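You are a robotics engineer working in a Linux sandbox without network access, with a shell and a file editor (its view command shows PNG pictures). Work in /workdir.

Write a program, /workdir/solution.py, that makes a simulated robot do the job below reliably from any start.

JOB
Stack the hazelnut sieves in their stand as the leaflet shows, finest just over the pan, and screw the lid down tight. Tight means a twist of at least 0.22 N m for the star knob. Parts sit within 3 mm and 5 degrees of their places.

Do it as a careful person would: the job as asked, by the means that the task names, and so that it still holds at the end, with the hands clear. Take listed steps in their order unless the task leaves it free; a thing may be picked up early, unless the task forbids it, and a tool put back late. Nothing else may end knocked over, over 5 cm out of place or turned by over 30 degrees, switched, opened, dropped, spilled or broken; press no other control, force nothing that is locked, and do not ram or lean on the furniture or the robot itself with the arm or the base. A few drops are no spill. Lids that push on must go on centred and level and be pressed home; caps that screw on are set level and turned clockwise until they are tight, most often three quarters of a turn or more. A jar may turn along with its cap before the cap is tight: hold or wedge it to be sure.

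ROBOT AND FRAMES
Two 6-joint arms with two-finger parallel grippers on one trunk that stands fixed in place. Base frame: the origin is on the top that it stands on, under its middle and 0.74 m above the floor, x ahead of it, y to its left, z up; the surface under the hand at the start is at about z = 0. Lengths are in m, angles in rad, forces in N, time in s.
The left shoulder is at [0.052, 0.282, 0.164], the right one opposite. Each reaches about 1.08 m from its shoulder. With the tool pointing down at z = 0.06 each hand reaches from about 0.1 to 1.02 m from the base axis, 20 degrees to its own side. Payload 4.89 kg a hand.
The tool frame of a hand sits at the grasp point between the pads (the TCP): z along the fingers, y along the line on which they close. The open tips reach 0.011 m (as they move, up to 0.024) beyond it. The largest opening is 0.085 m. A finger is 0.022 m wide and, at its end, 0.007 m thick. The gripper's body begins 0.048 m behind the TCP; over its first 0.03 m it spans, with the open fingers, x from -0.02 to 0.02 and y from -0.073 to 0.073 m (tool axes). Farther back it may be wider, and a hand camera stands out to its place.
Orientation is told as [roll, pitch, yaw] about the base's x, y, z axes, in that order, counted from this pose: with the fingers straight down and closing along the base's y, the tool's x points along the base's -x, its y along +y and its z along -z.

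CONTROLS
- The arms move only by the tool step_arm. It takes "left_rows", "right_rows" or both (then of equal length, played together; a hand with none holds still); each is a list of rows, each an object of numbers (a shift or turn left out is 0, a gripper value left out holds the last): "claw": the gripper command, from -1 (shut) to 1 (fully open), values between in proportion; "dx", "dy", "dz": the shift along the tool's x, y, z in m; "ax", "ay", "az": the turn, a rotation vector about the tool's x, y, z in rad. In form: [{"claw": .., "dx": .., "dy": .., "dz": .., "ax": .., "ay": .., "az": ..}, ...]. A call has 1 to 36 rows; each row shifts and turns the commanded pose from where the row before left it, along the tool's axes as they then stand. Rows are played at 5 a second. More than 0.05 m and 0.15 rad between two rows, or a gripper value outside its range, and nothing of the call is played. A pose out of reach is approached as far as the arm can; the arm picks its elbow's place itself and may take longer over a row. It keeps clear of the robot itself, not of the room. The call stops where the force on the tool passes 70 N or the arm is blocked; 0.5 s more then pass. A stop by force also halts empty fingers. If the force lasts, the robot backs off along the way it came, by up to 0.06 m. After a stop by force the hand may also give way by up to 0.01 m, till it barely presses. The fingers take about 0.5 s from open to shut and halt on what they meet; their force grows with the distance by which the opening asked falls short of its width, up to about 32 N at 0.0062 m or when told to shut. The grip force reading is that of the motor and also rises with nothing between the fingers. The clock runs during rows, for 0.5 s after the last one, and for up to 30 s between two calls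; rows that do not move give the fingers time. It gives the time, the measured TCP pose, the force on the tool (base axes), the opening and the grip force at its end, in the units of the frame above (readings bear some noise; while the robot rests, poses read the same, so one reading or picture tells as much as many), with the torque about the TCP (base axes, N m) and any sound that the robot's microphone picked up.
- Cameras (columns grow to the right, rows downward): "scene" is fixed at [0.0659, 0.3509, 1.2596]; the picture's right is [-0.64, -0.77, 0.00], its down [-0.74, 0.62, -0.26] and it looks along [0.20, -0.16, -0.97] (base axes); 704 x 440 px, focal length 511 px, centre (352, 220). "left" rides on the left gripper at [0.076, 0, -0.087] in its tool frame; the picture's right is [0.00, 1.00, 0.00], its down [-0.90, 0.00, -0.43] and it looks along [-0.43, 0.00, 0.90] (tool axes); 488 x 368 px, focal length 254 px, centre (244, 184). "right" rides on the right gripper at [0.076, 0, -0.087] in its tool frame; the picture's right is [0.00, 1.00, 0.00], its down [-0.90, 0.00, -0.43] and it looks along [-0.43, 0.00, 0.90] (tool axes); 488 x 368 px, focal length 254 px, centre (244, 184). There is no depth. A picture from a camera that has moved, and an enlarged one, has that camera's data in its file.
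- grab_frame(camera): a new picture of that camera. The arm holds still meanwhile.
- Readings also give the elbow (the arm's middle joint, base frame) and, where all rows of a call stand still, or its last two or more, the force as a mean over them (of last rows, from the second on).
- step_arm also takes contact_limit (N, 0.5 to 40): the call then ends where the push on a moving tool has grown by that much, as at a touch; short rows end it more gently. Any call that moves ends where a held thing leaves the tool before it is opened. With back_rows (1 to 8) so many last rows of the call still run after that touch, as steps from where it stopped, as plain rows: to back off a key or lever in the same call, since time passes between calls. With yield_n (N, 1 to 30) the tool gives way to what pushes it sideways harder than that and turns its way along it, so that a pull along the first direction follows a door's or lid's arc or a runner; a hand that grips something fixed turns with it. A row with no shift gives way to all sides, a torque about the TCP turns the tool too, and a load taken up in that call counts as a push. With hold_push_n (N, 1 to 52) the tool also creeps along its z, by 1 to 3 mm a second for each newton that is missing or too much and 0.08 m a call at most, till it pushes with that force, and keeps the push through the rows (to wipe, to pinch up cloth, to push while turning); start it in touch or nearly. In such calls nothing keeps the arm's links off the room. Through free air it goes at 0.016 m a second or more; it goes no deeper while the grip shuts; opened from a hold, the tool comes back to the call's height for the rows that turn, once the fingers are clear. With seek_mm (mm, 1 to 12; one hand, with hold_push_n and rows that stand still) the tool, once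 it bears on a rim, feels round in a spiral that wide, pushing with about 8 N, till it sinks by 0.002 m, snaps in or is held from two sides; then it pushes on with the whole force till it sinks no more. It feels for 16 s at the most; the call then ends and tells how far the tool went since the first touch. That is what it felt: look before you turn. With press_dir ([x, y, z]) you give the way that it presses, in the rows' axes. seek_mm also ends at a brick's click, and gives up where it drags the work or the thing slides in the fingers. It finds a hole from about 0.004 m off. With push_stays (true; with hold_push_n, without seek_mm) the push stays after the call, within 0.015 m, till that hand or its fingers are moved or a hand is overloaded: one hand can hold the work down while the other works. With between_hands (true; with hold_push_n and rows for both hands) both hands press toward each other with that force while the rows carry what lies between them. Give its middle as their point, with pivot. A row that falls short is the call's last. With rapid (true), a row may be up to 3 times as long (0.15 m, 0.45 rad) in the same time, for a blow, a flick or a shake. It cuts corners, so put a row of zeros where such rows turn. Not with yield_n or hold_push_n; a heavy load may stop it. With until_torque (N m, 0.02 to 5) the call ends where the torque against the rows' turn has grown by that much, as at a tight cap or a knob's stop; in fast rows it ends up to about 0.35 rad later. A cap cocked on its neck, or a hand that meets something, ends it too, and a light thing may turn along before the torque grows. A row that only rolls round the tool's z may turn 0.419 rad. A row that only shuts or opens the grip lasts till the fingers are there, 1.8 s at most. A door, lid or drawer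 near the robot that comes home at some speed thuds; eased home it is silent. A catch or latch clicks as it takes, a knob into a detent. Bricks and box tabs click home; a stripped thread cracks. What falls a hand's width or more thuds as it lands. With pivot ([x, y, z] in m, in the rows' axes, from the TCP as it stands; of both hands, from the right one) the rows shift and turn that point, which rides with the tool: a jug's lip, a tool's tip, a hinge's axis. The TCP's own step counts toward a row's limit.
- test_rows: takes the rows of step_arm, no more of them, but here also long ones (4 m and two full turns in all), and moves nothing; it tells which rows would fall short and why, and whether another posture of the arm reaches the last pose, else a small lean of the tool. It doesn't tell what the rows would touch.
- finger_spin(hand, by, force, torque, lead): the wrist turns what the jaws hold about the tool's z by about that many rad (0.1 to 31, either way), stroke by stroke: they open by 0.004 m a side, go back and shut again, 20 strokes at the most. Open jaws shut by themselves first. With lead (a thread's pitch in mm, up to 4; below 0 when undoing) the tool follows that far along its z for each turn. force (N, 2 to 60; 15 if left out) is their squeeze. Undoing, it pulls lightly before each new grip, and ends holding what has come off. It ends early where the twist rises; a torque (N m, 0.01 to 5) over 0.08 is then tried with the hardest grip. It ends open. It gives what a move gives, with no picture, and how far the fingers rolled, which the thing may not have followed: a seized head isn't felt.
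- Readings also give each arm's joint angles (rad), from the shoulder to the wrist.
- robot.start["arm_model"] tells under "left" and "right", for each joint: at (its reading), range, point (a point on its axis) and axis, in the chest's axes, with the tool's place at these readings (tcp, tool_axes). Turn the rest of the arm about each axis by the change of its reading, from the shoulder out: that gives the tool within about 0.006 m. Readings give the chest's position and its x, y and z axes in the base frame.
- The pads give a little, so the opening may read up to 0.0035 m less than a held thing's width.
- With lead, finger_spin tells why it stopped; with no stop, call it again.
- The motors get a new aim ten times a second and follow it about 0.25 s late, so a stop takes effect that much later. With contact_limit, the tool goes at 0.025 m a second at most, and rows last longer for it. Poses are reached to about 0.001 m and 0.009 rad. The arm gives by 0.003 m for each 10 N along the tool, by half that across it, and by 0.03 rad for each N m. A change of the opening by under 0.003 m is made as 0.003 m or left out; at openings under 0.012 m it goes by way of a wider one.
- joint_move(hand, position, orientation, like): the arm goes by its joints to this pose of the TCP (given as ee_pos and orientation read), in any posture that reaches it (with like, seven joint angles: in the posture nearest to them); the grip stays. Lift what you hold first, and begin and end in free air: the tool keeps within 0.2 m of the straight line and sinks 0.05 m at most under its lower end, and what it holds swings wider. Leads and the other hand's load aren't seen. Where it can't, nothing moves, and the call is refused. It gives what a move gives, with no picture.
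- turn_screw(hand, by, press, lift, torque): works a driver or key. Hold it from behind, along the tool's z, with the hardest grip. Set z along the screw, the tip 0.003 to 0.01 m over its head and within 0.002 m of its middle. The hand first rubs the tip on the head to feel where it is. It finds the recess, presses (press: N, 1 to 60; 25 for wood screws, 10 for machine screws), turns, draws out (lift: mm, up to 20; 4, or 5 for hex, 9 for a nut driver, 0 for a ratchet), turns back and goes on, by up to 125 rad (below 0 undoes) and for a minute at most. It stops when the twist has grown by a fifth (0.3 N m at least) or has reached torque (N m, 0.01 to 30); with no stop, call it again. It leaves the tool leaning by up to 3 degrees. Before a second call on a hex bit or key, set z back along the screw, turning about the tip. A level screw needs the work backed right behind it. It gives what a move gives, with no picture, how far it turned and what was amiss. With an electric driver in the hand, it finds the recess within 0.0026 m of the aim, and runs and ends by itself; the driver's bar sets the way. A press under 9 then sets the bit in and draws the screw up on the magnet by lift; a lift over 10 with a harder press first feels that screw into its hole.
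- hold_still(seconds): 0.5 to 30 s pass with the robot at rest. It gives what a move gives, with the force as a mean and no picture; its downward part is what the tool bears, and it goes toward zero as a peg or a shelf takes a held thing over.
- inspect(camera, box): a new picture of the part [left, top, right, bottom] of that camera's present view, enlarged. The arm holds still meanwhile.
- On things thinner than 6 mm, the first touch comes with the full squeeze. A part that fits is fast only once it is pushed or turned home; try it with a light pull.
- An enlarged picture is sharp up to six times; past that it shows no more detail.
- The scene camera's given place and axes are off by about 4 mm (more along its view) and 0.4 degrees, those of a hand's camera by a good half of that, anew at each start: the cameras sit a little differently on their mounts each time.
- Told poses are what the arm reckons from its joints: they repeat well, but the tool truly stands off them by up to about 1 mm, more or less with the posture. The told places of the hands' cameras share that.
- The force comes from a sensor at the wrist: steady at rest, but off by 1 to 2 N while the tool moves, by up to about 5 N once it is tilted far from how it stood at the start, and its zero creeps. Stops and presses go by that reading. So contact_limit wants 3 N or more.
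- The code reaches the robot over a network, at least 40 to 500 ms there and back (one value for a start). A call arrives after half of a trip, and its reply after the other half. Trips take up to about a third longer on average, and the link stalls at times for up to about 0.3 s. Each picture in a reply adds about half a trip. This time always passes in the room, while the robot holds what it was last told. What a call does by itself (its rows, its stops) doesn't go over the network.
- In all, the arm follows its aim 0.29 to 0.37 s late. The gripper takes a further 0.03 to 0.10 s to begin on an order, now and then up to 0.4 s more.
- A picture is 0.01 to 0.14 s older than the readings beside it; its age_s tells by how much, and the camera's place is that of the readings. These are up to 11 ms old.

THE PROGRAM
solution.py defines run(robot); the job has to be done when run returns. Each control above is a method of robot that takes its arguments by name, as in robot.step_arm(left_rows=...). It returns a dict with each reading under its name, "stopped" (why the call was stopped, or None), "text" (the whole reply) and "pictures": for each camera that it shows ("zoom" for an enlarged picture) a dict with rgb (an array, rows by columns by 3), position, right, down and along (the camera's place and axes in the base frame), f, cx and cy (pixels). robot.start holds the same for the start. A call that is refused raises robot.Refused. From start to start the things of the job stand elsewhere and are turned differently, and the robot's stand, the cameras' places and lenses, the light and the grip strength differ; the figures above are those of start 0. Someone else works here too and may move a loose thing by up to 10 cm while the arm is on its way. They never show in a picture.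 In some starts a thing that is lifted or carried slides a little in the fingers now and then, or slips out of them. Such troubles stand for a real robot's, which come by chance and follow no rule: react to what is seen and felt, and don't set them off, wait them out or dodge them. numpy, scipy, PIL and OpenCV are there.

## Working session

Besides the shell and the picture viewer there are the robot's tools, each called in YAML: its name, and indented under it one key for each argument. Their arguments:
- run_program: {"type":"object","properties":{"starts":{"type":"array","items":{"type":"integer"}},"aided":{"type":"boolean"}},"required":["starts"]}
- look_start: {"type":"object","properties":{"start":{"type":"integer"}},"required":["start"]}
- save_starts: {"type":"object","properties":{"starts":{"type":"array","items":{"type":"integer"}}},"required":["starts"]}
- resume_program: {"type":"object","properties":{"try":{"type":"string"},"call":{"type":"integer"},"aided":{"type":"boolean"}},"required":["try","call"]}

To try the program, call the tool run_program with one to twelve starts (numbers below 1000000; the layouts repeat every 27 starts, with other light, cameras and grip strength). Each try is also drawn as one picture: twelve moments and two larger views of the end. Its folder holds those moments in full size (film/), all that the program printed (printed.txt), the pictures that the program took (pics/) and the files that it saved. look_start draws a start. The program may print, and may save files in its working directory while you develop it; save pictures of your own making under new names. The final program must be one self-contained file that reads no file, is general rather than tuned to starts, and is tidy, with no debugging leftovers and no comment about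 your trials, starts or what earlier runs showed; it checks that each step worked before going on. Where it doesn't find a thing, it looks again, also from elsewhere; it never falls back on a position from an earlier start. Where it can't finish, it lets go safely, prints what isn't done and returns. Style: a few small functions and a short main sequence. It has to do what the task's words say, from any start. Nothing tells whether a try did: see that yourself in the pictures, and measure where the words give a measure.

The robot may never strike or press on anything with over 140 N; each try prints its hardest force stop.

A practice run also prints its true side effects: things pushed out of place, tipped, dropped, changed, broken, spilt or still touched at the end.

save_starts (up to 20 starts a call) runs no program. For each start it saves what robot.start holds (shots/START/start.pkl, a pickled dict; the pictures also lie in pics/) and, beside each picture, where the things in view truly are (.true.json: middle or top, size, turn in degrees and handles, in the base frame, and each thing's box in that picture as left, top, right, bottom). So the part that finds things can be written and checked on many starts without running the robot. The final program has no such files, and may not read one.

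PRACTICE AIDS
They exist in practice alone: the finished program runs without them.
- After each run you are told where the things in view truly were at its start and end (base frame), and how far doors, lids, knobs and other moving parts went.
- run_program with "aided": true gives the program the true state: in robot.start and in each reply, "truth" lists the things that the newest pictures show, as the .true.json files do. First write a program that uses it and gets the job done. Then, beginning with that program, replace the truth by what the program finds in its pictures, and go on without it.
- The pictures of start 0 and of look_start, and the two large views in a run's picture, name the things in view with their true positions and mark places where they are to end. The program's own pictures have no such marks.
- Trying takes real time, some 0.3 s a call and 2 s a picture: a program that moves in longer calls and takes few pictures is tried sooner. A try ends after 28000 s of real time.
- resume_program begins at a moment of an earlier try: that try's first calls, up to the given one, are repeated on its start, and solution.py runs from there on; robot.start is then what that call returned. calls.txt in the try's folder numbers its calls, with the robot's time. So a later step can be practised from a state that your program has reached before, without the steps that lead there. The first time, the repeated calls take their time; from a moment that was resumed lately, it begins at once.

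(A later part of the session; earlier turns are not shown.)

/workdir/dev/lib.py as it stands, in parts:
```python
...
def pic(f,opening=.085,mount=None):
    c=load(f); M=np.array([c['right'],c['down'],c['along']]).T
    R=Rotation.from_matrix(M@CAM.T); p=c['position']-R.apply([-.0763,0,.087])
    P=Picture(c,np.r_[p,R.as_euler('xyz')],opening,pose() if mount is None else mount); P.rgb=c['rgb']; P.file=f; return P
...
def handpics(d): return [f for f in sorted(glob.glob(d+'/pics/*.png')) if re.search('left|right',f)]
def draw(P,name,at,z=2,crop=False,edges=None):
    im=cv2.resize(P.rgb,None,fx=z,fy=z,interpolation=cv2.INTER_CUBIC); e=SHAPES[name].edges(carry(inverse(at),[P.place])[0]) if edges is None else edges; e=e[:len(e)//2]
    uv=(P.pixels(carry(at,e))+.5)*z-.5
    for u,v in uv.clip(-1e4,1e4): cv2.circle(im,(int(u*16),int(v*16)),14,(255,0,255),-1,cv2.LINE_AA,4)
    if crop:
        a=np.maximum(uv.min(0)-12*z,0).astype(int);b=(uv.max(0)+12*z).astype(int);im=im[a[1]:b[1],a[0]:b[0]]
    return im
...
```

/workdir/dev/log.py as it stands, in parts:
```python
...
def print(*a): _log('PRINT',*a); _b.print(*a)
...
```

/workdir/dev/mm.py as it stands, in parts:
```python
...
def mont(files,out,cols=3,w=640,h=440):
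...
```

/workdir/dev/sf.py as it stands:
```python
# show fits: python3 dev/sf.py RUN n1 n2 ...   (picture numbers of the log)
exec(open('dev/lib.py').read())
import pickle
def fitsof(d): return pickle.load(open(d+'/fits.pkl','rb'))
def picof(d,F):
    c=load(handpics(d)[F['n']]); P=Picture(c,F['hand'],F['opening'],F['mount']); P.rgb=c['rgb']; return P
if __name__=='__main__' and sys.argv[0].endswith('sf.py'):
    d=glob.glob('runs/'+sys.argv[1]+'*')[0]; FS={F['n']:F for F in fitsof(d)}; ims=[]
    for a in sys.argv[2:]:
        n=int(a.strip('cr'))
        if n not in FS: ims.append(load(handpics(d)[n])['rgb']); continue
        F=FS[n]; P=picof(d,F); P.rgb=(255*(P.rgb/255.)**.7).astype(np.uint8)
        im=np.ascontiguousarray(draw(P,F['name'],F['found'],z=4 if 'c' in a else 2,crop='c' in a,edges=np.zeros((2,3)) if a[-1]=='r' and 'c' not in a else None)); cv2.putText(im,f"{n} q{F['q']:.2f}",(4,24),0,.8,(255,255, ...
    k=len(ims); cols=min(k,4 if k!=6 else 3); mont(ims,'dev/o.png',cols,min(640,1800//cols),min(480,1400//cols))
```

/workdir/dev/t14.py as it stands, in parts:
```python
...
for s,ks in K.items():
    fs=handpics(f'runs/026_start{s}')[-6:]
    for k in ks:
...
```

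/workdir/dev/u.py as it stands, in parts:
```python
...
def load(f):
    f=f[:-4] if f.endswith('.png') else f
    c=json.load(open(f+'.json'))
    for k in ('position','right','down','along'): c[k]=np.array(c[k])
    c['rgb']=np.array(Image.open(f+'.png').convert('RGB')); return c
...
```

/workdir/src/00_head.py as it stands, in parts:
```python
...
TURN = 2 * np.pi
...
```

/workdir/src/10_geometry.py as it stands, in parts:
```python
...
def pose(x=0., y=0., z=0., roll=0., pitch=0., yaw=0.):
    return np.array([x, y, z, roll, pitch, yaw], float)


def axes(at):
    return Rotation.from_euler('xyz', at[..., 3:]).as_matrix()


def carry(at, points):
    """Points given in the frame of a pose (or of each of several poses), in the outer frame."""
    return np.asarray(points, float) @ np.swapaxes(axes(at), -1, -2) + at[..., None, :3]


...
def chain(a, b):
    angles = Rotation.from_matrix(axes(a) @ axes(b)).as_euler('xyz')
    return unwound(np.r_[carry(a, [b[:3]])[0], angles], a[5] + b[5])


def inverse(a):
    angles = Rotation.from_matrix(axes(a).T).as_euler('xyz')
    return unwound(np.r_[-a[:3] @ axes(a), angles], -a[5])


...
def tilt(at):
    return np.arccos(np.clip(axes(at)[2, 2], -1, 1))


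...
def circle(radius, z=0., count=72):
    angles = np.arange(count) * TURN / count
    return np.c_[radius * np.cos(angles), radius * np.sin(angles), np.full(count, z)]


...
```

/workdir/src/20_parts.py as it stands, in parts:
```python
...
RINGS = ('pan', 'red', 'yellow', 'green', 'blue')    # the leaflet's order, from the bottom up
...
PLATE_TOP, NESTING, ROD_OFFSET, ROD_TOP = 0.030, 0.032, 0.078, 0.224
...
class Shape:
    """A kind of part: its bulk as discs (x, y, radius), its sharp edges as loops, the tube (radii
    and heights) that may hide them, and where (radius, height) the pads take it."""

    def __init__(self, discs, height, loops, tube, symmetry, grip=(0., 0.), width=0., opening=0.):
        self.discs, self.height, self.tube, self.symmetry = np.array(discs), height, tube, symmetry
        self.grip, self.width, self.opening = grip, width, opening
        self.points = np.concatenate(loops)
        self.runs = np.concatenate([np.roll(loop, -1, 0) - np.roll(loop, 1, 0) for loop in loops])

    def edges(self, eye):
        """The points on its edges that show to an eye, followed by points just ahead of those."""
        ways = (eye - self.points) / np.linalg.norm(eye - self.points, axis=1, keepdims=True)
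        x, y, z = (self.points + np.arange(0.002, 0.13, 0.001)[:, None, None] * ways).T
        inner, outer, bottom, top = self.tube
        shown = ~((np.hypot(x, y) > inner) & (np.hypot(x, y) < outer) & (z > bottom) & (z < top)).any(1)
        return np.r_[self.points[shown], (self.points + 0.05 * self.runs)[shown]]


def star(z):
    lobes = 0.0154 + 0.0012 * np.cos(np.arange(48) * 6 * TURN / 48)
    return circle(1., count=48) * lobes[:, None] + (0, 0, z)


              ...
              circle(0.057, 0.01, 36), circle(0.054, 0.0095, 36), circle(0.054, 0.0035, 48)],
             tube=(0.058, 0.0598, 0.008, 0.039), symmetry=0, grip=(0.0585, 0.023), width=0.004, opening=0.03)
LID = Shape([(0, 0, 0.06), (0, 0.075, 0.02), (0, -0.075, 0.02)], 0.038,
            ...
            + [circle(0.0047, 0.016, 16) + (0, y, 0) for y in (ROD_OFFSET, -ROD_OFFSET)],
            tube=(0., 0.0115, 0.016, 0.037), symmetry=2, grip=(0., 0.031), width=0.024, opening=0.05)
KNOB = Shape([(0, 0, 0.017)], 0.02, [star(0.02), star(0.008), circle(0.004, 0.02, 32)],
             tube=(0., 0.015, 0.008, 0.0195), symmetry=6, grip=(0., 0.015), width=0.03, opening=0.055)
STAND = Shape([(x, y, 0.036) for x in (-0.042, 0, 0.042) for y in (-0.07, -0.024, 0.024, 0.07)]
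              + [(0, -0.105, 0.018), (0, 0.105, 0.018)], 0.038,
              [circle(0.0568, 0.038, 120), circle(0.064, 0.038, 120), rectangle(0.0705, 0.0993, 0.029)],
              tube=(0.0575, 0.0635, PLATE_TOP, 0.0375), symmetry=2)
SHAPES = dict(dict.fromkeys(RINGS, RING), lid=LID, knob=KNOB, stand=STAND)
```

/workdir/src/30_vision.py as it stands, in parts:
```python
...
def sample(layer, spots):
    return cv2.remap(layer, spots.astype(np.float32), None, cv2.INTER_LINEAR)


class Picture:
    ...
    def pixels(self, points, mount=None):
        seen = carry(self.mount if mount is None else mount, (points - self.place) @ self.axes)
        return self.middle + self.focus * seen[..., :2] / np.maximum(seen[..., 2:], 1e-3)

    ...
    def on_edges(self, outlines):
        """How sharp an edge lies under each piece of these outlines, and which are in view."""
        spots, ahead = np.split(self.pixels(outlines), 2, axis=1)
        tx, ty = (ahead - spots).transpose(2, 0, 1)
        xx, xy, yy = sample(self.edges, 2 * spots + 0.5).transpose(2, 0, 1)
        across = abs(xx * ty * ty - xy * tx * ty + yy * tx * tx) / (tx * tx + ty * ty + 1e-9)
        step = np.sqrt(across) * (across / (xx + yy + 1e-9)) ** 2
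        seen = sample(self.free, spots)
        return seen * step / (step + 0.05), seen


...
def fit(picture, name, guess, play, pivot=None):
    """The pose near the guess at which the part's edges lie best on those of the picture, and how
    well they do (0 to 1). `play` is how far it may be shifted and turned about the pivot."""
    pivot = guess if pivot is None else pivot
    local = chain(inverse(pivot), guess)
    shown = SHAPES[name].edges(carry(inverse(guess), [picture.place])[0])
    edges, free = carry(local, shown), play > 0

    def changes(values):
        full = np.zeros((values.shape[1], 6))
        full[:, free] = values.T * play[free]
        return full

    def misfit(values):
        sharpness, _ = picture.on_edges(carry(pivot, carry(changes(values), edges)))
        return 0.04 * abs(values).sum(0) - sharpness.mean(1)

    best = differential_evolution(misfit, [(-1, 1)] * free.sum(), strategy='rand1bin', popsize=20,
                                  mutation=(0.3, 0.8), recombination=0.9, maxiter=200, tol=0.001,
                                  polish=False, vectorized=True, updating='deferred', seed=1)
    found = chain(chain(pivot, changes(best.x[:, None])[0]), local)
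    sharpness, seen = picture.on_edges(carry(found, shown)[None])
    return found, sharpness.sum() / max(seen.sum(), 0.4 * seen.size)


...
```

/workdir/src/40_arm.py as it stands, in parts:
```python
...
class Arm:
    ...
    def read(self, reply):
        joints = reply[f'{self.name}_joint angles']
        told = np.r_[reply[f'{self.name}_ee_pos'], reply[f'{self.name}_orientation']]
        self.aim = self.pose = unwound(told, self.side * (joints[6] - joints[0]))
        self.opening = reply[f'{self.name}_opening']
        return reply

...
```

View /workdir/dev/m0.png

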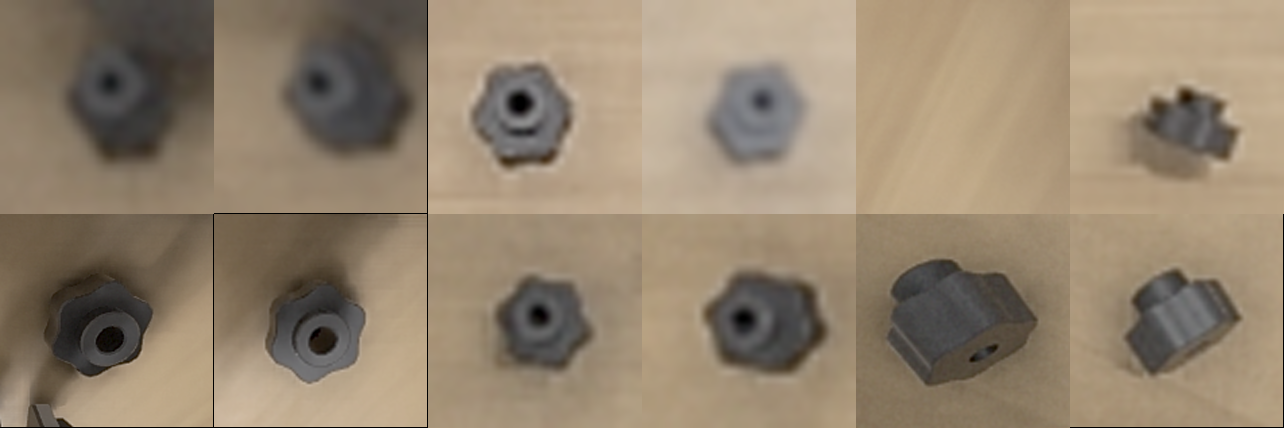

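View /workdir/dev/o.png

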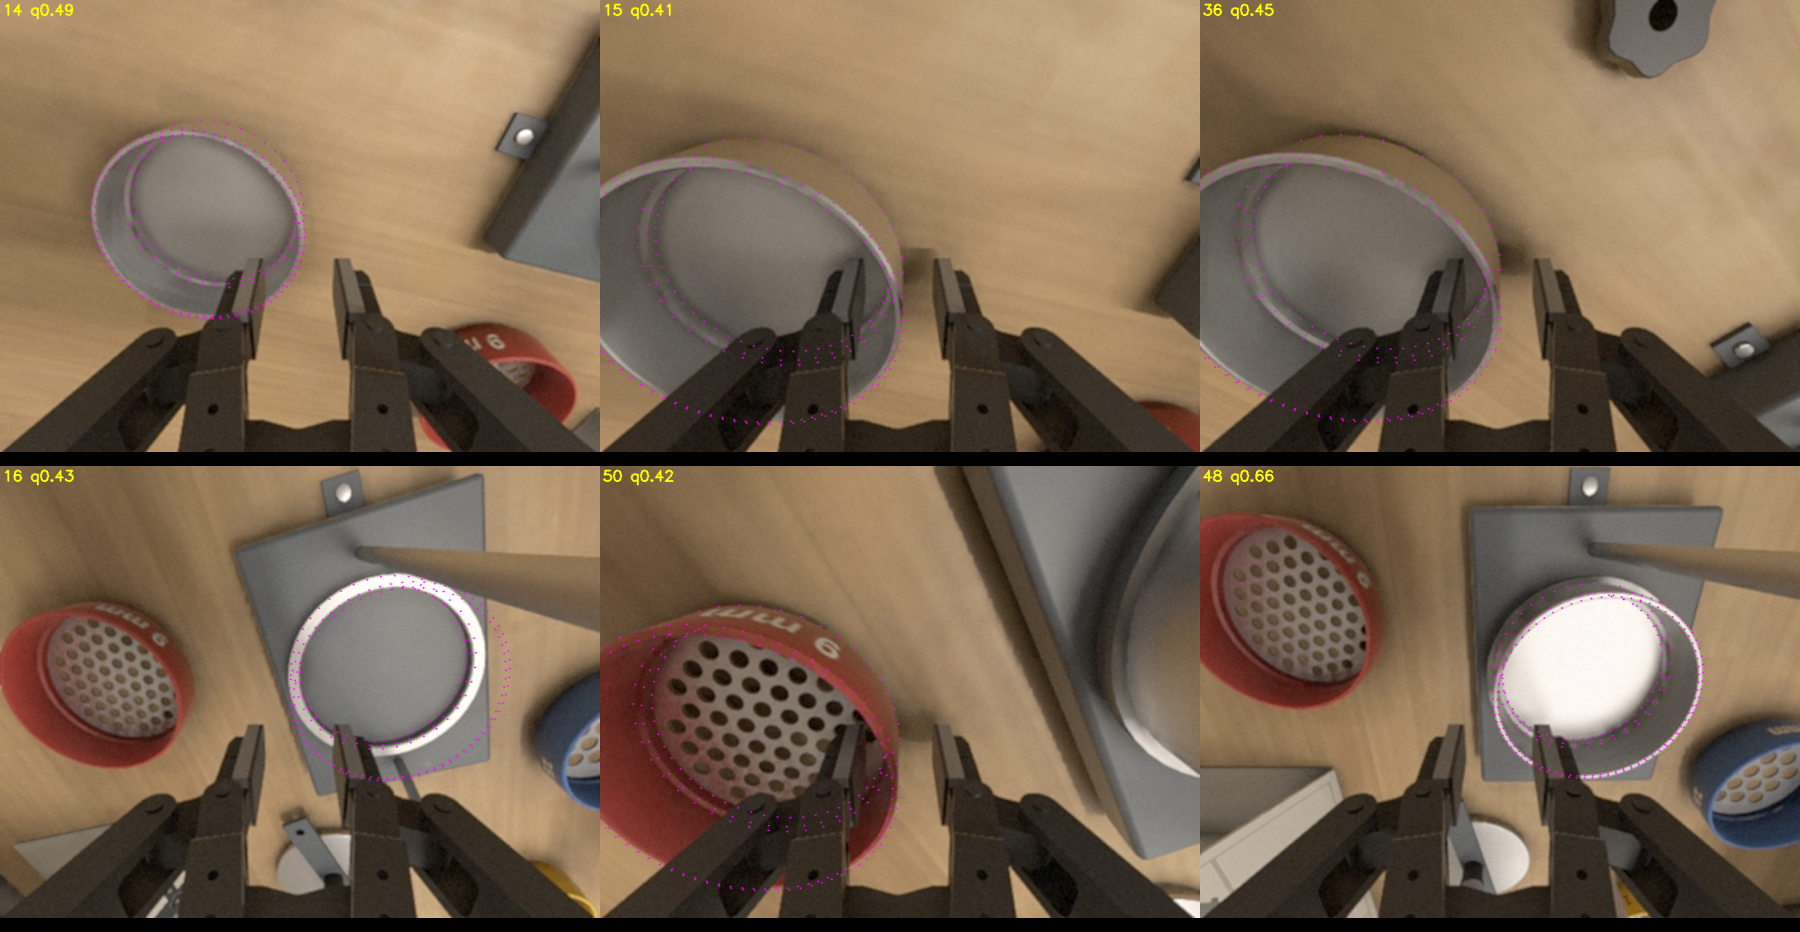

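```bash
cd /workdir; cat dev/t13.py; ls runs/*/fits.pkl; for s in 83 84 85 87; do echo == $s; grep -B4 -A3 "PRINT Trouble" runs/027_start$s/log.txt | cut -c1-210; done
```

```text
exec(open('dev/sf.py').read().split("if __name__")[0])
src=open('src/30_vision.py').read()
old="""        step = np.sqrt(abs(xx * ty * ty - xy * tx * ty + yy * tx * tx) / (tx * tx + ty * ty + 1e-9))
"""
assert old in src
cases=[]
for d in sorted(glob.glob('runs/023_start*')):
    FS=fitsof(d)
    if '63' in d: continue
    k=0
    for F in FS:
        if F['name']=='stand': continue
        w=F['who'].split('<')[-1]; k+=1
        if w=='check_hold' and k%3: continue
        if '60' in d and F['n']>80: continue
        P=picof(d,F); P.colours=None
        right=not(w=='in_place' and F['q']<.55)
        cases.append((P,F['name'],F['guess'],F['play'],F['pivot'],w,right,F['found']))
        if w=='in_place' and right and F['name'] in RINGS:
            nxt='lid' if F['name']=='blue' else 'red'
            cases.append((P,nxt,F['guess']+pose(z=.032),F['play'],None,w,False,None))
        if w=='in_place' and right and F['name']=='lid':
            for y in (.078,-.078): cases.append((P,'knob',chain(F['guess'],pose(0,y,.0235)),pose(.005,.005,.008,.08,.08,.6),None,w,False,None))
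        if w=='take' and F['play'][0]>.02:
            cases.append((P,F['name'],F['guess']+pose(.06,-.02),F['play'],None,w,False,None))
print(len(cases))
var={'base':old,
 'coh':"""        across = abs(xx * ty * ty - xy * tx * ty + yy * tx * tx) / (tx * tx + ty * ty + 1e-9)
        step = np.sqrt(across) * (across / (xx + yy + 1e-9)) ** 2
""",
 'coh8':"""        across = abs(xx * ty * ty - xy * tx * ty + yy * tx * tx) / (tx * tx + ty * ty + 1e-9)
        step = np.sqrt(across) * np.minimum(1,across / (xx + yy + 1e-9)) ** 8
"""}
for vn,v in var.items():
    ns=dict(globals()); exec(src.replace(old,v),ns); R={}; err=[]
    for P,name,g,play,piv,w,right,found in cases:
        P.__class__=ns['Picture']
        f,q=ns['fit'](P,name,g,play,piv); R.setdefault(('ring' if name in RINGS else name,right),[]).append(q)
        if right: err.append(np.linalg.norm((f-found)[:3])*1e3)
    print(vn,'moved',np.percentile(err,[50,90,100]).round(1))
    for n in('ring','lid','knob'): print('  ',n,'right',np.sort(R[n,True])[:5].round(2),'median',np.median(R[n,True]).round(2),'wrong',np.sort(R[n,False])[-5:].round(2))
runs/022_start55/fits.pkl
runs/023_start56/fits.pkl
runs/023_start57/fits.pkl
runs/023_start58/fits.pkl
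runs/023_start60/fits.pkl
runs/023_start63/fits.pkl
runs/023_start67/fits.pkl
runs/026_start55/fits.pkl
runs/026_start59/fits.pkl
runs/026_start61/fits.pkl
runs/026_start62/fits.pkl
runs/027_start83/fits.pkl
runs/027_start84/fits.pkl
runs/027_start85/fits.pkl
runs/027_start87/fits.pkl
runs/027_start90/fits.pkl
runs/027_start93/fits.pkl
== 83
== 84
 124.6 approach right [ 0.6365 -0.1935  0.036   0.      0.      0.2618]
 128.3     right {'contact_limit': 8} -> [ 0.6362 -0.1939  0.034   0.      0.      0.258 ] op 0.0299 F [-0.1  0.2  0. ]   
 128.3   fit#22 take<install red q 0.08 [ 0.6522 -0.2499  0.      0.      0.      0.    ] d [0.6 0.  0.  0.  0.  0. ] op 0.0299
 128.3   fit#22 take<install red q 0.09 [ 0.6504 -0.2491  0.      0.      0.      0.    ] d [-1.2  0.9  0.   0.   0.   0. ] op 0.0299
 128.3 PRINT Trouble with the red: it is not where it was.
 136.6 approach right [ 0.4389 -0.1294  0.098   0.      0.      1.5734]
 136.6   fit#23 in_place<install red q 0.29 [ 0.3802 -0.1295  0.063   0.      0.0008  0.0026] d [-0.2  0.   1.   0.   0.8  0. ] op 0.0299
 153.3 parts {'red': [[0.556, -0.23, 0.0]], 'yellow': [[0.248, 0.282, 0.0]], 'green': [[0.352, -0.358, 0.0]], 'blue': [[0.172, -0.066, 0.0]], 'lid': [[0.484, 0.158, 0.0]], 'knob': [[0.212, -0.43, 0.0], [0.164, 
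== 85
 123.7 approach right [ 0.3134 -0.2486  0.036   0.      0.     -0.7854]
 123.7   fit#21 take<install red q 0.62 [ 0.2766 -0.3005  0.      0.      0.      0.    ] d [  4.6 -10.5   0.    0.    0.    0. ] op 0.0300
 126.7 approach right [ 0.3059 -0.2499  0.036   0.      0.     -0.5236]
 129.5     right {'contact_limit': 8} -> [ 0.3043 -0.2502  0.0631 -0.003  -0.003  -0.527 ] op 0.0300 F [-0.7 -0.6  2.3] stopped in row 10 (right hand): the force on the tool change  
 129.5 PRINT Trouble with the red: the right arm did not arrive: stopped in row 10 (right hand): the force on the tool changed by as much as was asked; the commanded pose now lies on the row's line, as far alon
 141.2 approach left [ 0.3284  0.1403  0.098   0.      0.     -1.0518]
 141.2   fit#22 in_place<install red q 0.26 [ 0.3786  0.1713  0.0614 -0.     -0.0013  0.002 ] d [-0.2  0.5 -0.6 -0.  -1.3  0. ] op 0.0296
 160.2 parts {'red': [[0.304, -0.33, 0.0]], 'yellow': [[0.408, 0.674, 0.0]], 'green': [[0.236, -0.046, 0.0]], 'blue': [[0.572, 0.114, 0.0]], 'lid': [[0.392, 0.41, 1.309]], 'knob': [[0.264, 0.19, 0.0], [0.44, -0
== 87
  87.2 approach right [ 0.42   -0.2675  0.036   0.      0.     -0.    ]
  87.2   fit#14 take<install pan q 0.56 [ 0.4196 -0.3258  0.      0.      0.      0.    ] d [-0.4  0.2  0.   0.   0.   0. ] op 0.0304
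  90.0 approach right [ 0.4196 -0.2673  0.036   0.      0.      0.    ]
  93.0     right {'contact_limit': 8} -> [ 0.4198 -0.2669  0.063   0.005   0.      0.001 ] op 0.0304 F [ 0.7 -0.4  1.9] stopped in row 11 (right hand): the force on the tool change  
  93.0 PRINT Trouble with the pan: the right arm did not arrive: stopped in row 11 (right hand): the force on the tool changed by as much as was asked; the commanded pose now lies on the row's line, as far alon
 104.4 approach right [0.4343 0.0047 0.066  0.     0.     1.3104]
 104.4   fit#15 in_place<install pan q 0.41 [0.3796 0.0153 0.0353 0.0001 0.     0.0015] d [ 1.8 -4.5  5.3  0.1  0.   0. ] op 0.0304
 125.0 parts {'red': [[0.596, -0.194, 0.0]], 'yellow': [[0.444, 0.466, 0.0]], 'green': [[0.252, -0.11, 0.0]], 'blue': [[0.188, 0.07, 0.0]], 'lid': [[0.42, 0.206, -1.571]], 'pan': [[0.356, -0.25, 0.0]], 'knob': 
--
 174.4 approach right [ 0.5842 -0.1385  0.036   0.      0.      0.2618]
 178.1     right {'contact_limit': 8} -> [ 0.5842 -0.1376  0.0359 -0.004   0.003   0.263 ] op 0.0300 F [ 0.1 -0.3  0.5]   
 178.1   fit#28 take<install red q 0.54 [ 0.5998 -0.195   0.      0.      0.      0.    ] d [ 0.4 -0.   0.   0.   0.   0. ] op 0.0300
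 180.1    LOST red right [ 0.5842 -0.1376  0.0361] -> [ 0.584  -0.1386  0.1063] 2 it has slipped out of the fingers
 180.1 PRINT Trouble with the red: it has slipped out of the fingers.
 182.0     left {} -> [0.42   0.4691 0.4198 0.     0.     0.002 ] op 0.0852 F [-0.4 -0.4  0.2] stopped in row 1 (right hand): the held thing left the tool;  
 187.5 approach right [0.4363 0.0198 0.098  0.     0.     1.5722]
 187.5   fit#29 in_place<install red q 0.32 [0.3771 0.0197 0.0628 0.0005 0.0001 0.0015] d [-0.7 -0.   0.8  0.5  0.1  0. ] op 0.0300
--
 366.8     left {'contact_limit': 8} -> [ 0.4266  0.2082  0.0432 -0.004   0.     -1.484 ] op 0.0500 F [-0.5 -0.6  0.5]   
 366.8   fit#63 take<install lid q 0.61 [ 0.4268  0.2074  0.      0.      0.     -1.4818] d [ 0.3 -0.5  0.   0.   0.   0. ] op 0.0500
 370.7   fit#64 check_hold<take lid q 0.59 [ 0.4252  0.2063  0.0697 -0.0109 -0.0069 -1.4877] d [-0.3 -1.6  0.  -6.9 -6.9 -3.7] op 0.0248
 370.7    LOST lid left [0.4257 0.2079 0.1137] -> [0.4262 0.208  0.2786] 18 it has slipped out of the fingers
 370.7 PRINT Trouble with the lid: it has slipped out of the fingers.
 380.4 approach left [ 0.3778  0.0197  0.234   0.      0.     -3.1401]
 380.4   fit#65 in_place<install lid q 0.41 [ 0.3784  0.0211  0.1866 -0.0005 -0.0025  0.0027] d [-0.   0.4 -3.4 -0.5 -2.5  0. ] op 0.0500
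 400.8 parts {'lid': [[0.428, 0.21, -1.571]], 'knob': [[0.256, -0.286, 0.0], [0.168, -0.37, 0.0]]}
```

```bash
cd /workdir; cat > dev/t16.py <<'E'
exec(open('dev/sf.py').read().split("if __name__")[0])
cases=[]
for d in sorted(glob.glob('runs/023_start*')+glob.glob('runs/027_start*')):
    FS=fitsof(d); k=0; seen=set()
    for i,F in enumerate(FS):
        if F['name']=='stand' or F['n'] in seen: continue
        seen.add(F['n'])
        w='in_place' if 'in_place' in F['who'] else 'check_hold' if 'check_hold' in F['who'] else 'take'
        if d.endswith('60') and F['n']>80: continue
        if d.endswith('93') and F['n']>=77: continue
        if d.endswith('63') and F['n']>15: continue
        P=picof(d,F)
        right=(F['q']>.52 if w=='in_place' else F['q']>.36)
        def add(name,g,play,piv,right):
            f,q=fit(P,name,g,play,piv) if not right else (F['found'],0)
            cases.append((d,i,name,f,w,right))
        add(F['name'],F['guess'],F['play'],F['pivot'],right)
        if w=='in_place' and right and F['name'] in RINGS:
            add('lid' if F['name']=='blue' else 'red',F['guess']+pose(z=.032),F['play'],None,False)
        if w=='in_place' and right and F['name']=='lid':
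            for y in (.078,-.078): add('knob',chain(F['guess'],pose(0,y,.0235)),pose(.005,.005,.008,.08,.08,.6),None,False)
        if w=='take' and F['play'][0]>.02:
            add(F['name'],F['guess']+pose(.06,-.03),F['play'],None,False)
pickle.dump(cases,open('dev/cases.pkl','wb')); print(len(cases))
E
time python3 dev/t16.py
```

```text
821
real	1m59.918s
user	1m47.523s
sys	0m2.486s
```

```bash
cd /workdir; cat > dev/t17.py <<'E'
exec(open('dev/sf.py').read().split("if __name__")[0])
cases=pickle.load(open('dev/cases.pkl','rb')); FS={}; out=[]; last=None
for d,i,name,f,w,right in cases:
    if d not in FS: FS[d]=fitsof(d)
    if last!=(d,i): P=picof(d,FS[d][i]); last=(d,i)
    e=SHAPES[name].edges(carry(inverse(f),[P.place])[0]); spots,ahead=np.split(P.pixels(carry(f,e)[None]),2,axis=1)
    t=ahead-spots; t/=np.linalg.norm(t,axis=2,keepdims=True)+1e-9; n=t[...,::-1]*(1,-1); tx,ty=t.transpose(2,0,1)
    prof=[]
    for o in (-6,-4,-3,-2,-1,0,1,2,3,4,6):
        xx,xy,yy=sample(P.edges,2*(spots+o*n)+.5).transpose(2,0,1); prof.append([abs(xx*ty*ty-xy*tx*ty+yy*tx*tx)[0],(xx+yy)[0]])
    mag=np.sqrt(P.edges[...,0]+P.edges[...,2])
    out.append(dict(d=d,n=FS[d][i]['n'],name='ring' if name in RINGS else name,w=w,right=right,prof=np.array(prof),seen=sample(P.free,spots)[0],pct=np.percentile(mag[::2,::2],[50,90,95,98,99])))
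pickle.dump(out,open('dev/prof.pkl','wb'))
E
time python3 dev/t17.py
cat > dev/t18.py <<'E'
import pickle,numpy as np
np.set_printoptions(precision=2,suppress=True,linewidth=170)
O=pickle.load(open('dev/prof.pkl','rb'))
def step(o,k=5,p=2): a,t=o['prof'][k]; return np.sqrt(a)*(a/(t+1e-9))**p
def mean(o,v): s=o['seen']; return (v*s).sum()/max(s.sum(),.4*s.size)
def sat(s,c): return s/(s+c)
M={'now':lambda o:mean(o,sat(step(o),.05)),
 'c.02':lambda o:mean(o,sat(step(o),.02)),
 'c.01p8':lambda o:mean(o,sat(step(o,p=8),.01)),
 'c.02p16':lambda o:mean(o,sat(step(o,p=16),.02)),
 'p98':lambda o:mean(o,sat(step(o),.25*o['pct'][3])),
 'p98p8':lambda o:mean(o,sat(step(o,p=8),.15*o['pct'][3])),
 'p95':lambda o:mean(o,sat(step(o),.5*o['pct'][2])),
 'share':lambda o:mean(o,(step(o,p=8)>.02)*1.),
 'share.012':lambda o:mean(o,(step(o,p=16)>.012)*1.),
 'ridge':lambda o:mean(o,sat(step(o,p=4),.01+.5*(step(o,1,0)+step(o,9,0)))),
 'ridgemin':lambda o:mean(o,sat(step(o,p=4),.01+np.minimum(step(o,1,0),step(o,9,0)))),
 'ridgemin6':lambda o:mean(o,sat(step(o,p=8),.005+np.minimum(step(o,0,0),step(o,10,0)))),
}
for k,m in M.items():
    print(k)
    for n in('ring','lid','knob'):
      for grp in (('take','check_hold'),('in_place',)):
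        r=np.sort([m(o) for o in O if o['name']==n and o['right'] and o['w'] in grp]); w=np.sort([m(o) for o in O if o['name']==n and not o['right'] and o['w'] in grp])
        print('  ',n,grp[0][:4],'right',r[:3],'med %.2f'%np.median(r),'wrong',w[-3:],'ratio %.2f'%(r[0]/w[-1]))
for d in sorted({o['d'] for o in O}): print(d,np.round(100*np.median([o['pct'] for o in O if o['d']==d],0),1))
E
python3 dev/t18.py
```

```text
now
   ring take right [0.39 0.41 0.41] med 0.60 wrong [0.23 0.25 0.26] ratio 1.53
   ring in_p right [0.57 0.58 0.59] med 0.65 wrong [0.42 0.43 0.43] ratio 1.32
   lid take right [0.5  0.5  0.54] med 0.64 wrong [0.22 0.25 0.27] ratio 1.87
   lid in_p right [0.55 0.55 0.57] med 0.58 wrong [0.41 0.43 0.44] ratio 1.25
   knob take right [0.49 0.5  0.51] med 0.67 wrong [0.26 0.3  0.32] ratio 1.56
   knob in_p right [0.53 0.55 0.57] med 0.65 wrong [0.35 0.35 0.42] ratio 1.27
c.02
   ring take right [0.56 0.57 0.58] med 0.76 wrong [0.36 0.38 0.4 ] ratio 1.41
   ring in_p right [0.75 0.75 0.75] med 0.80 wrong [0.54 0.54 0.56] ratio 1.34
   lid take right [0.63 0.64 0.68] med 0.77 wrong [0.33 0.36 0.38] ratio 1.65
   lid in_p right [0.7  0.72 0.72] med 0.73 wrong [0.54 0.54 0.57] ratio 1.24
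   knob take right [0.66 0.67 0.69] med 0.81 wrong [0.4  0.43 0.45] ratio 1.49
   knob in_p right [0.69 0.74 0.74] med 0.79 wrong [0.45 0.46 0.54] ratio 1.27
c.01p8
   ring take right [0.57 0.59 0.59] med 0.79 wrong [0.29 0.31 0.32] ratio 1.80
   ring in_p right [0.78 0.79 0.79] med 0.84 wrong [0.56 0.56 0.58] ratio 1.35
   lid take right [0.62 0.63 0.68] med 0.81 wrong [0.26 0.3  0.31] ratio 2.00
   lid in_p right [0.71 0.72 0.73] med 0.74 wrong [0.48 0.48 0.54] ratio 1.32
   knob take right [0.6  0.63 0.66] med 0.83 wrong [0.31 0.35 0.36] ratio 1.67
   knob in_p right [0.7  0.72 0.73] med 0.80 wrong [0.38 0.43 0.44] ratio 1.59
c.02p16
   ring take right [0.4  0.41 0.44] med 0.66 wrong [0.16 0.17 0.17] ratio 2.36
   ring in_p right [0.63 0.64 0.64] med 0.72 wrong [0.46 0.47 0.48] ratio 1.32
   lid take right [0.5  0.53 0.57] med 0.71 wrong [0.19 0.2  0.2 ] ratio 2.50
   lid in_p right [0.58 0.6  0.61] med 0.62 wrong [0.38 0.39 0.43] ratio 1.34
   knob take right [0.43 0.44 0.5 ] med 0.71 wrong [0.15 0.2  0.21] ratio 2.05
   knob in_p right [0.54 0.55 0.58] med 0.67 wrong [0.27 0.29 0.35] ratio 1.54
p98
   ring take right [0.39 0.44 0.45] med 0.56 wrong [0.22 0.23 0.23] ratio 1.69
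   ring in_p right [0.52 0.53 0.53] med 0.59 wrong [0.4  0.4  0.41] ratio 1.28
   lid take right [0.49 0.5  0.52] med 0.62 wrong [0.22 0.25 0.25] ratio 1.97
   lid in_p right [0.53 0.54 0.54] med 0.55 wrong [0.37 0.37 0.38] ratio 1.40
   knob take right [0.47 0.48 0.52] med 0.68 wrong [0.26 0.28 0.31] ratio 1.52
   knob in_p right [0.53 0.56 0.56] med 0.63 wrong [0.33 0.35 0.39] ratio 1.34
p98p8
   ring take right [0.4  0.45 0.46] med 0.61 wrong [0.17 0.18 0.18] ratio 2.19
   ring in_p right [0.57 0.58 0.58] med 0.65 wrong [0.43 0.44 0.44] ratio 1.29
   lid take right [0.5  0.51 0.54] med 0.68 wrong [0.19 0.21 0.21] ratio 2.39
   lid in_p right [0.56 0.56 0.57] med 0.59 wrong [0.36 0.36 0.39] ratio 1.45
   knob take right [0.44 0.45 0.54] med 0.71 wrong [0.19 0.23 0.24] ratio 1.85
   knob in_p right [0.55 0.55 0.57] med 0.65 wrong [0.29 0.31 0.35] ratio 1.56
p95
   ring take right [0.35 0.4  0.42] med 0.53 wrong [0.2  0.22 0.22] ratio 1.59
   ring in_p right [0.46 0.46 0.47] med 0.55 wrong [0.38 0.38 0.38] ratio 1.21
   lid take right [0.46 0.47 0.51] med 0.61 wrong [0.21 0.25 0.26] ratio 1.80
   lid in_p right [0.52 0.52 0.52] med 0.54 wrong [0.34 0.34 0.34] ratio 1.51
   knob take right [0.5  0.51 0.53] med 0.69 wrong [0.28 0.28 0.31] ratio 1.60
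   knob in_p right [0.55 0.57 0.59] med 0.61 wrong [0.31 0.33 0.39] ratio 1.41
share
   ring take right [0.51 0.55 0.56] med 0.83 wrong [0.2  0.2  0.22] ratio 2.35
   ring in_p right [0.79 0.81 0.81] med 0.89 wrong [0.54 0.56 0.57] ratio 1.38
   lid take right [0.59 0.66 0.7 ] med 0.85 wrong [0.21 0.21 0.22] ratio 2.69
   lid in_p right [0.76 0.76 0.77] med 0.79 wrong [0.46 0.47 0.56] ratio 1.34
   knob take right [0.6  0.63 0.65] med 0.86 wrong [0.21 0.24 0.3 ] ratio 1.98
   knob in_p right [0.71 0.75 0.77] med 0.85 wrong [0.36 0.4  0.42] ratio 1.68
share.012
   ring take right [0.51 0.54 0.57] med 0.82 wrong [0.19 0.19 0.21] ratio 2.45
   ring in_p right [0.77 0.8  0.8 ] med 0.88 wrong [0.55 0.56 0.56] ratio 1.36
   lid take right [0.56 0.65 0.68] med 0.84 wrong [0.21 0.22 0.22] ratio 2.58
   lid in_p right [0.73 0.74 0.74] med 0.76 wrong [0.45 0.46 0.53] ratio 1.38
   knob take right [0.56 0.58 0.62] med 0.84 wrong [0.16 0.2  0.25] ratio 2.27
   knob in_p right [0.69 0.71 0.74] med 0.82 wrong [0.34 0.34 0.4 ] ratio 1.74
ridge
   ring take right [0.39 0.44 0.44] med 0.60 wrong [0.23 0.23 0.23] ratio 1.69
   ring in_p right [0.54 0.54 0.54] med 0.57 wrong [0.41 0.41 0.41] ratio 1.30
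   lid take right [0.5  0.5  0.54] med 0.66 wrong [0.26 0.27 0.28] ratio 1.79
   lid in_p right [0.62 0.63 0.64] med 0.65 wrong [0.37 0.38 0.38] ratio 1.61
   knob take right [0.54 0.54 0.55] med 0.74 wrong [0.21 0.25 0.29] ratio 1.86
   knob in_p right [0.55 0.61 0.63] med 0.70 wrong [0.35 0.36 0.37] ratio 1.49
ridgemin
   ring take right [0.5  0.51 0.52] med 0.70 wrong [0.28 0.28 0.29] ratio 1.71
   ring in_p right [0.64 0.64 0.66] med 0.72 wrong [0.49 0.5  0.51] ratio 1.26
   lid take right [0.57 0.6  0.65] med 0.77 wrong [0.28 0.31 0.32] ratio 1.78
   lid in_p right [0.69 0.69 0.7 ] med 0.71 wrong [0.45 0.46 0.48] ratio 1.43
   knob take right [0.6  0.62 0.63] med 0.80 wrong [0.27 0.3  0.35] ratio 1.69
   knob in_p right [0.67 0.73 0.73] med 0.77 wrong [0.4  0.42 0.43] ratio 1.55
ridgemin6
   ring take right [0.49 0.51 0.51] med 0.72 wrong [0.25 0.26 0.26] ratio 1.88
   ring in_p right [0.66 0.67 0.67] med 0.75 wrong [0.5  0.51 0.52] ratio 1.28
   lid take right [0.58 0.6  0.65] med 0.79 wrong [0.27 0.27 0.28] ratio 2.08
   lid in_p right [0.69 0.7  0.71] med 0.72 wrong [0.44 0.45 0.48] ratio 1.45
   knob take right [0.57 0.58 0.59] med 0.80 wrong [0.23 0.26 0.28] ratio 2.06
   knob in_p right [0.68 0.72 0.72] med 0.79 wrong [0.38 0.4  0.44] ratio 1.55
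runs/023_start56 [ 1.1  6.5 13.8 25.4 33.6]
runs/023_start57 [ 1.5  5.9 13.3 23.6 32.1]
runs/023_start58 [ 1.   6.4 14.4 24.7 33. ]
runs/023_start60 [ 1.4  6.  13.2 23.7 31.4]
runs/023_start63 [ 1.6  5.7 10.7 21.9 30.4]
runs/023_start67 [ 1.2  6.7 14.  25.  34.6]
runs/027_start83 [ 1.2  5.7 11.6 20.4 27.1]
runs/027_start84 [ 1.   6.  12.2 21.2 27.6]
runs/027_start85 [ 1.   5.6 13.8 25.2 34.5]
runs/027_start87 [ 1.2  5.9 12.6 22.6 28.7]
runs/027_start90 [ 1.3  6.9 13.1 22.4 29.1]
runs/027_start93 [ 1.2  7.9 15.5 25.5 33.3]
real	1m16.915s
user	1m11.819s
sys	0m2.548s
```

```bash
cd /workdir; cp -r src src_bak1; python3 - <<'E'
import re
p='src/20_parts.py'; s=open(p).read()
s=s.replace('''its sharp edges as loops, the tube (radii
    and heights) that may hide them, and where (radius, height) the pads take it."""

    def __init__(self, discs, height, loops, tube, symmetry, grip=(0., 0.), width=0., opening=0.):
        self.discs, self.height, self.tube, self.symmetry = np.array(discs), height, tube, symmetry
''','''its sharp edges as loops, the tubes (radii
    and heights) that may hide them, and where (radius, height) the pads take it."""

    def __init__(self, discs, height, loops, tubes, symmetry, grip=(0., 0.), width=0., opening=0.):
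        self.discs, self.height, self.tubes, self.symmetry = np.array(discs), height, tubes, symmetry
''')
s=s.replace('''        inner, outer, bottom, top = self.tube
        shown = ~((np.hypot(x, y) > inner) & (np.hypot(x, y) < outer) & (z > bottom) & (z < top)).any(1)
''','''        shown = ~np.any([(np.hypot(x, y) > inner) & (np.hypot(x, y) < outer) & (z > bottom) & (z < top)
                         for inner, outer, bottom, top in self.tubes], (0, 2))
''')
s=s.replace("tube=(0.058, 0.0598, 0.008, 0.039),","tubes=[(0.058, 0.0598, 0.008, 0.039)],")
s=s.replace("tube=(0., 0.0115, 0.016, 0.037),","tubes=[(0., 0.0115, 0.016, 0.037)],")
s=s.replace("tube=(0.0575, 0.0635, PLATE_TOP, 0.0375),","tubes=[(0.0575, 0.0635, PLATE_TOP, 0.0375)],")
s=s.replace('''KNOB = Shape([(0, 0, 0.017)], 0.02, [star(0.02), star(0.008), circle(0.004, 0.02, 32)],
             tube=(0., 0.015, 0.008, 0.0195), symmetry=6, grip=(0., 0.015), width=0.03, opening=0.055)
''','''KNOB = Shape([(0, 0, 0.017)], 0.02,
             [star(0.02), star(0.008), circle(0.004, 0.02, 32), circle(0.009, 0., 48), circle(0.004, 0., 24)],
             tubes=[(0., 0.015, 0.0082, 0.0198), (0., 0.0088, 0.0002, 0.009)],
             symmetry=6, grip=(0., 0.015), width=0.03, opening=0.055)
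''')
open(p,'w').write(s)
p='src/30_vision.py'; s=open(p).read()
s=s.replace('''        """How sharp an edge lies under each piece of these outlines, and which are in view."""
''','''        """For each piece of these outlines: the contrast across it, how true to its course
        the edge there runs (0 to 1), and whether it is in view."""
''')
s=s.replace('''        step = np.sqrt(across) * (across / (xx + yy + 1e-9)) ** 2
        seen = sample(self.free, spots)
        return seen * step / (step + 0.05), seen
''','''        return np.sqrt(across), across / (xx + yy + 1e-9), sample(self.free, spots)
''')
s=s.replace('''best on those of the picture, and how
    well they do (0 to 1). `play`''','''best on those of the picture, and the
    share of them that it shows. `play`''')
s=s.replace('''        sharpness, _ = picture.on_edges(carry(pivot, carry(changes(values), edges)))
        return 0.04 * abs(values).sum(0) - sharpness.mean(1)
''','''        contrast, true, seen = picture.on_edges(carry(pivot, carry(changes(values), edges)))
        step = seen * contrast * true ** 2
        return 0.04 * abs(values).sum(0) - (step / (step + 0.05)).mean(1)
''')
s=s.replace('''    sharpness, seen = picture.on_edges(carry(found, shown)[None])
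    return found, sharpness.sum() / max(seen.sum(), 0.4 * seen.size)
''','''    contrast, true, seen = picture.on_edges(carry(found, shown)[None])
    return found, (seen * contrast * true ** 8 > 0.02).sum() / max(seen.sum(), 0.4 * seen.size)
''')
open(p,'w').write(s)
E
cat > dev/t19.py <<'E'
exec(open('dev/sf.py').read().split("if __name__")[0])
def lying(at,tip,yaw):
    turned=pose(roll=tip,yaw=yaw); x,y,_=carry(turned,[(0,0,.012)])[0]
    return turned+pose(at[0]-x,at[1]-y,-carry(turned,KNOB.points)[:,2].min())
def ident(P,at):
    res=[]
    for tip in (0,.97,np.pi/2,np.pi):
        yaws=[0] if tip in(0,np.pi) else np.arange(8)*TURN/8
        r=[fit(P,'knob',lying(at,tip,y),pose(.008,.008,yaw=.55),pose(*at[:2])) for y in yaws]
        f,q=max(r,key=lambda a:a[1]); n=len(KNOB.edges(carry(inverse(f),[P.place])[0]))//2
        res.append((f,q,n))
    return res
cases=[]
d='runs/027_start93'; FS={F['n']:F for F in fitsof(d)}
for n in (69,70,77,78,87,93,99,105): cases.append((picof(d,FS[n]),FS[n]['found']))
for s,k in ((61,(.407,-.261)),(62,(.445,-.362))):
    got=[]
    for f in handpics(f'runs/026_start{s}')[-6:-4]:
        P=pic(f,.06); cases.append((P,pose(*k)))
ims=[]
for P,at in cases:
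    t=time.time(); r=ident(P,at); print([(round(q,2),n) for f,q,n in r],round(time.time()-t,1))
    f=max(r,key=lambda a:a[1])[0]; P.rgb=(255*(P.rgb/255.)**.6).astype(np.uint8); ims.append(draw(P,'knob',f,z=6,crop=True))
mont(ims,'dev/o.png',6,280,280)
E
python3 dev/t19.py
```

```text
[(np.float64(0.92), 98), (np.float64(0.4), 126), (np.float64(0.29), 110), (np.float64(0.51), 138)] 1.3
[(np.float64(0.77), 93), (np.float64(0.4), 111), (np.float64(0.47), 135), (np.float64(0.31), 134)] 1.9
[(np.float64(0.56), 98), (np.float64(0.56), 124), (np.float64(0.39), 84), (np.float64(0.36), 138)] 1.3
[(np.float64(0.52), 94), (np.float64(0.42), 110), (np.float64(0.44), 135), (np.float64(0.23), 134)] 1.9
[(np.float64(0.85), 98), (np.float64(0.56), 101), (np.float64(0.4), 131), (np.float64(0.31), 139)] 1.6
[(np.float64(0.33), 96), (np.float64(0.41), 128), (np.float64(0.65), 82), (np.float64(0.26), 136)] 1.6
[(np.float64(0.31), 116), (np.float64(0.43), 134), (np.float64(0.61), 134), (np.float64(0.27), 138)] 1.5
[(np.float64(0.31), 96), (np.float64(0.39), 128), (np.float64(0.63), 81), (np.float64(0.27), 138)] 1.4
[(np.float64(0.44), 99), (np.float64(0.46), 131), (np.float64(0.35), 131), (np.float64(0.69), 139)] 1.9
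[(np.float64(0.58), 96), (np.float64(0.5), 113), (np.float64(0.45), 135), (np.float64(0.73), 136)] 1.5
[(np.float64(0.42), 100), (np.float64(0.43), 116), (np.float64(0.68), 132), (np.float64(0.32), 137)] 1.3
[(np.float64(0.26), 101), (np.float64(0.37), 134), (np.float64(0.62), 127), (np.float64(0.29), 140)] 1.9/workdir/dev/t19.py:9: UserWarning: Gimbal lock detected. Setting third angle to zero since it is not possible to uniquely determine all angles.
  r=[fit(P,'knob',lying(at,tip,y),pose(.008,.008,yaw=.55),pose(*at[:2])) for y in yaws]
```

View /workdir/dev/o.png

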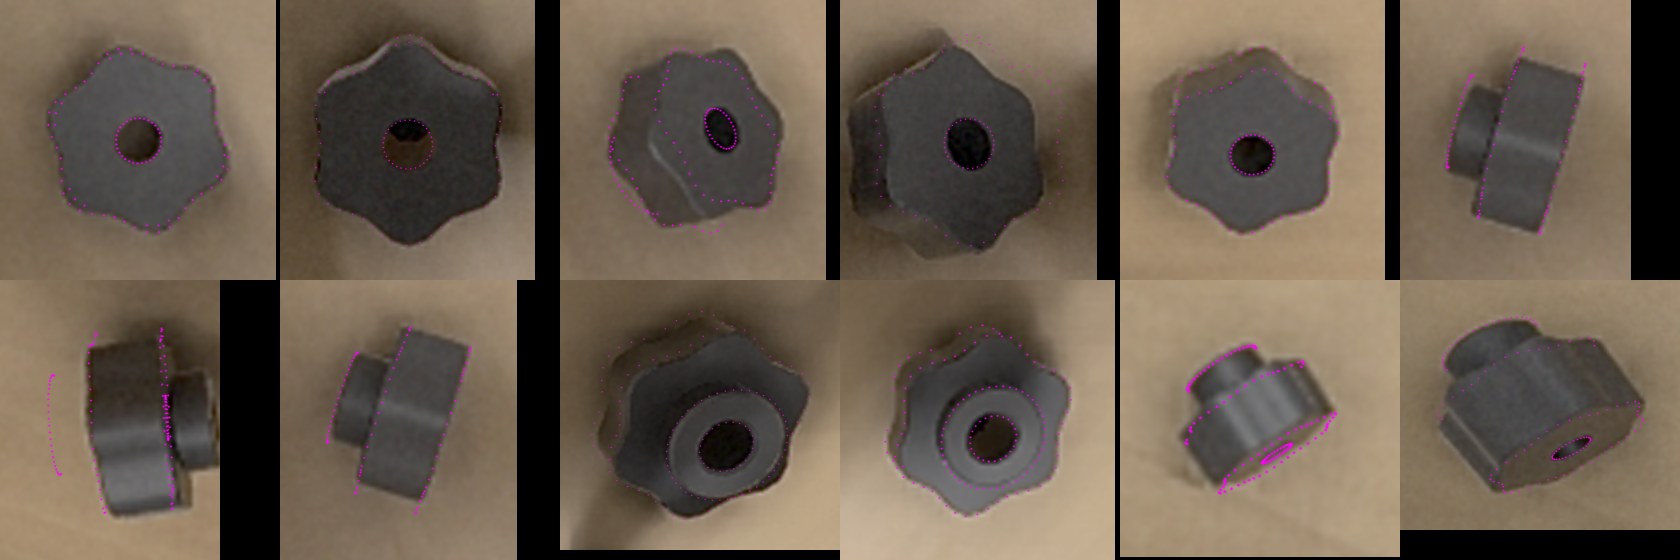

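```bash
cd /workdir; cat > dev/t20.py <<'E'
exec(open('dev/t19.py').read().split("def ident")[0])
d='runs/027_start93'; FS={F['n']:F for F in fitsof(d)}; ims=[]
cases=[(picof(d,FS[n]),FS[77]['found']) for n in (77,78)]
d='runs/022_start55'; FS=fitsof(d)
for F in FS:
    if F['name']=='knob' and 'take' in F['who'] and 'check' not in F['who']: print(F['n'],F['q'],F['found'])
for P,at in cases:
    best=[]
    for y in np.arange(12)*TURN/12:
      for spin in (0,np.pi/6):
        g=chain(lying(at,.8,y),pose(yaw=spin)); piv=pose(*carry(g,[(0,0,.012)])[0],yaw=y)
        f,q=fit(P,'knob',g,pose(.008,.008,.002,.25,.1,.3),piv); f,q=fit(P,'knob',f,pose(.002,.002,.002,.1,.1,.1),piv); best.append((q,spin,f))
    best.sort(key=lambda a:-a[0])
    for q,spin,f in best[:3]: print(round(q,2),spin,f,'tilt',tilt(f),'low',carry(f,KNOB.points)[:,2].min(),'x-axis',axes(f)[2])
    P.rgb=(255*(P.rgb/255.)**.6).astype(np.uint8); ims.append(draw(P,'knob',best[0][2],z=8,crop=True))
mont(ims,'dev/o.png',2,500,500)
E
python3 dev/t20.py 2>&1 | grep -v Warn
```

```text
72 0.7481951531279434 [ 0.2177 -0.0055  0.      0.      0.      0.3809]
73 0.7126707932382623 [ 0.2174 -0.0056  0.      0.      0.      0.3809]
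86 0.6815508017761118 [ 0.3492 -0.4778  0.      0.      0.      0.4946]
87 0.6420874636107861 [ 0.3489 -0.478   0.      0.      0.      0.4946]
110 0.6901457381862036 [ 0.3478 -0.4769  0.      0.      0.      0.5177]
111 0.6400627264489516 [ 0.3478 -0.4769  0.      0.      0.      0.5177]
132 0.682418312113991 [ 0.3477 -0.4766  0.      0.      0.      0.1977]
133 0.6736279948955658 [ 0.3478 -0.4769  0.      0.      0.      0.1977]
158 0.6841699211544552 [ 0.3476 -0.4777  0.      0.      0.      0.1865]
159 0.6769620914644772 [ 0.3476 -0.4774  0.      0.      0.      0.1865]
0.96 0.5235987755982988 [ 0.0541 -0.2041  0.0062  0.6971 -0.3534  4.8161] tilt 0.7680007861695419 low -6.087060617020017e-05 x-axis [0.3461 0.6024 0.7193]
0.95 0.5235987755982988 [ 0.0542 -0.2044  0.0062  0.7038 -0.3553  4.7936] tilt 0.7744584927173963 low -4.64373963104019e-05 x-axis [0.3478 0.6067 0.7148]
0.9 0 [ 0.0546 -0.2014  0.0063  0.7643 -0.185   4.8337] tilt 0.7819338951511976 low -8.884987489286931e-05 x-axis [0.184  0.6802 0.7096]
0.84 0.5235987755982988 [ 0.0536 -0.204   0.006   0.6832 -0.3172  4.8108] tilt 0.7423575787011312 low -8.53484882386785e-05 x-axis [0.3119 0.5998 0.7369]
0.83 0.5235987755982988 [ 0.0536 -0.2042  0.006   0.6817 -0.3276  4.8028] tilt 0.7447772986493341 low -9.149647525232181e-05 x-axis [0.3217 0.5966 0.7352]
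0.79 0 [ 0.0541 -0.2022  0.0061  0.7456 -0.1985  4.796 ] tilt 0.7666744852205746 low -0.00014063970579729704 x-axis [0.1972 0.6651 0.7202]
```

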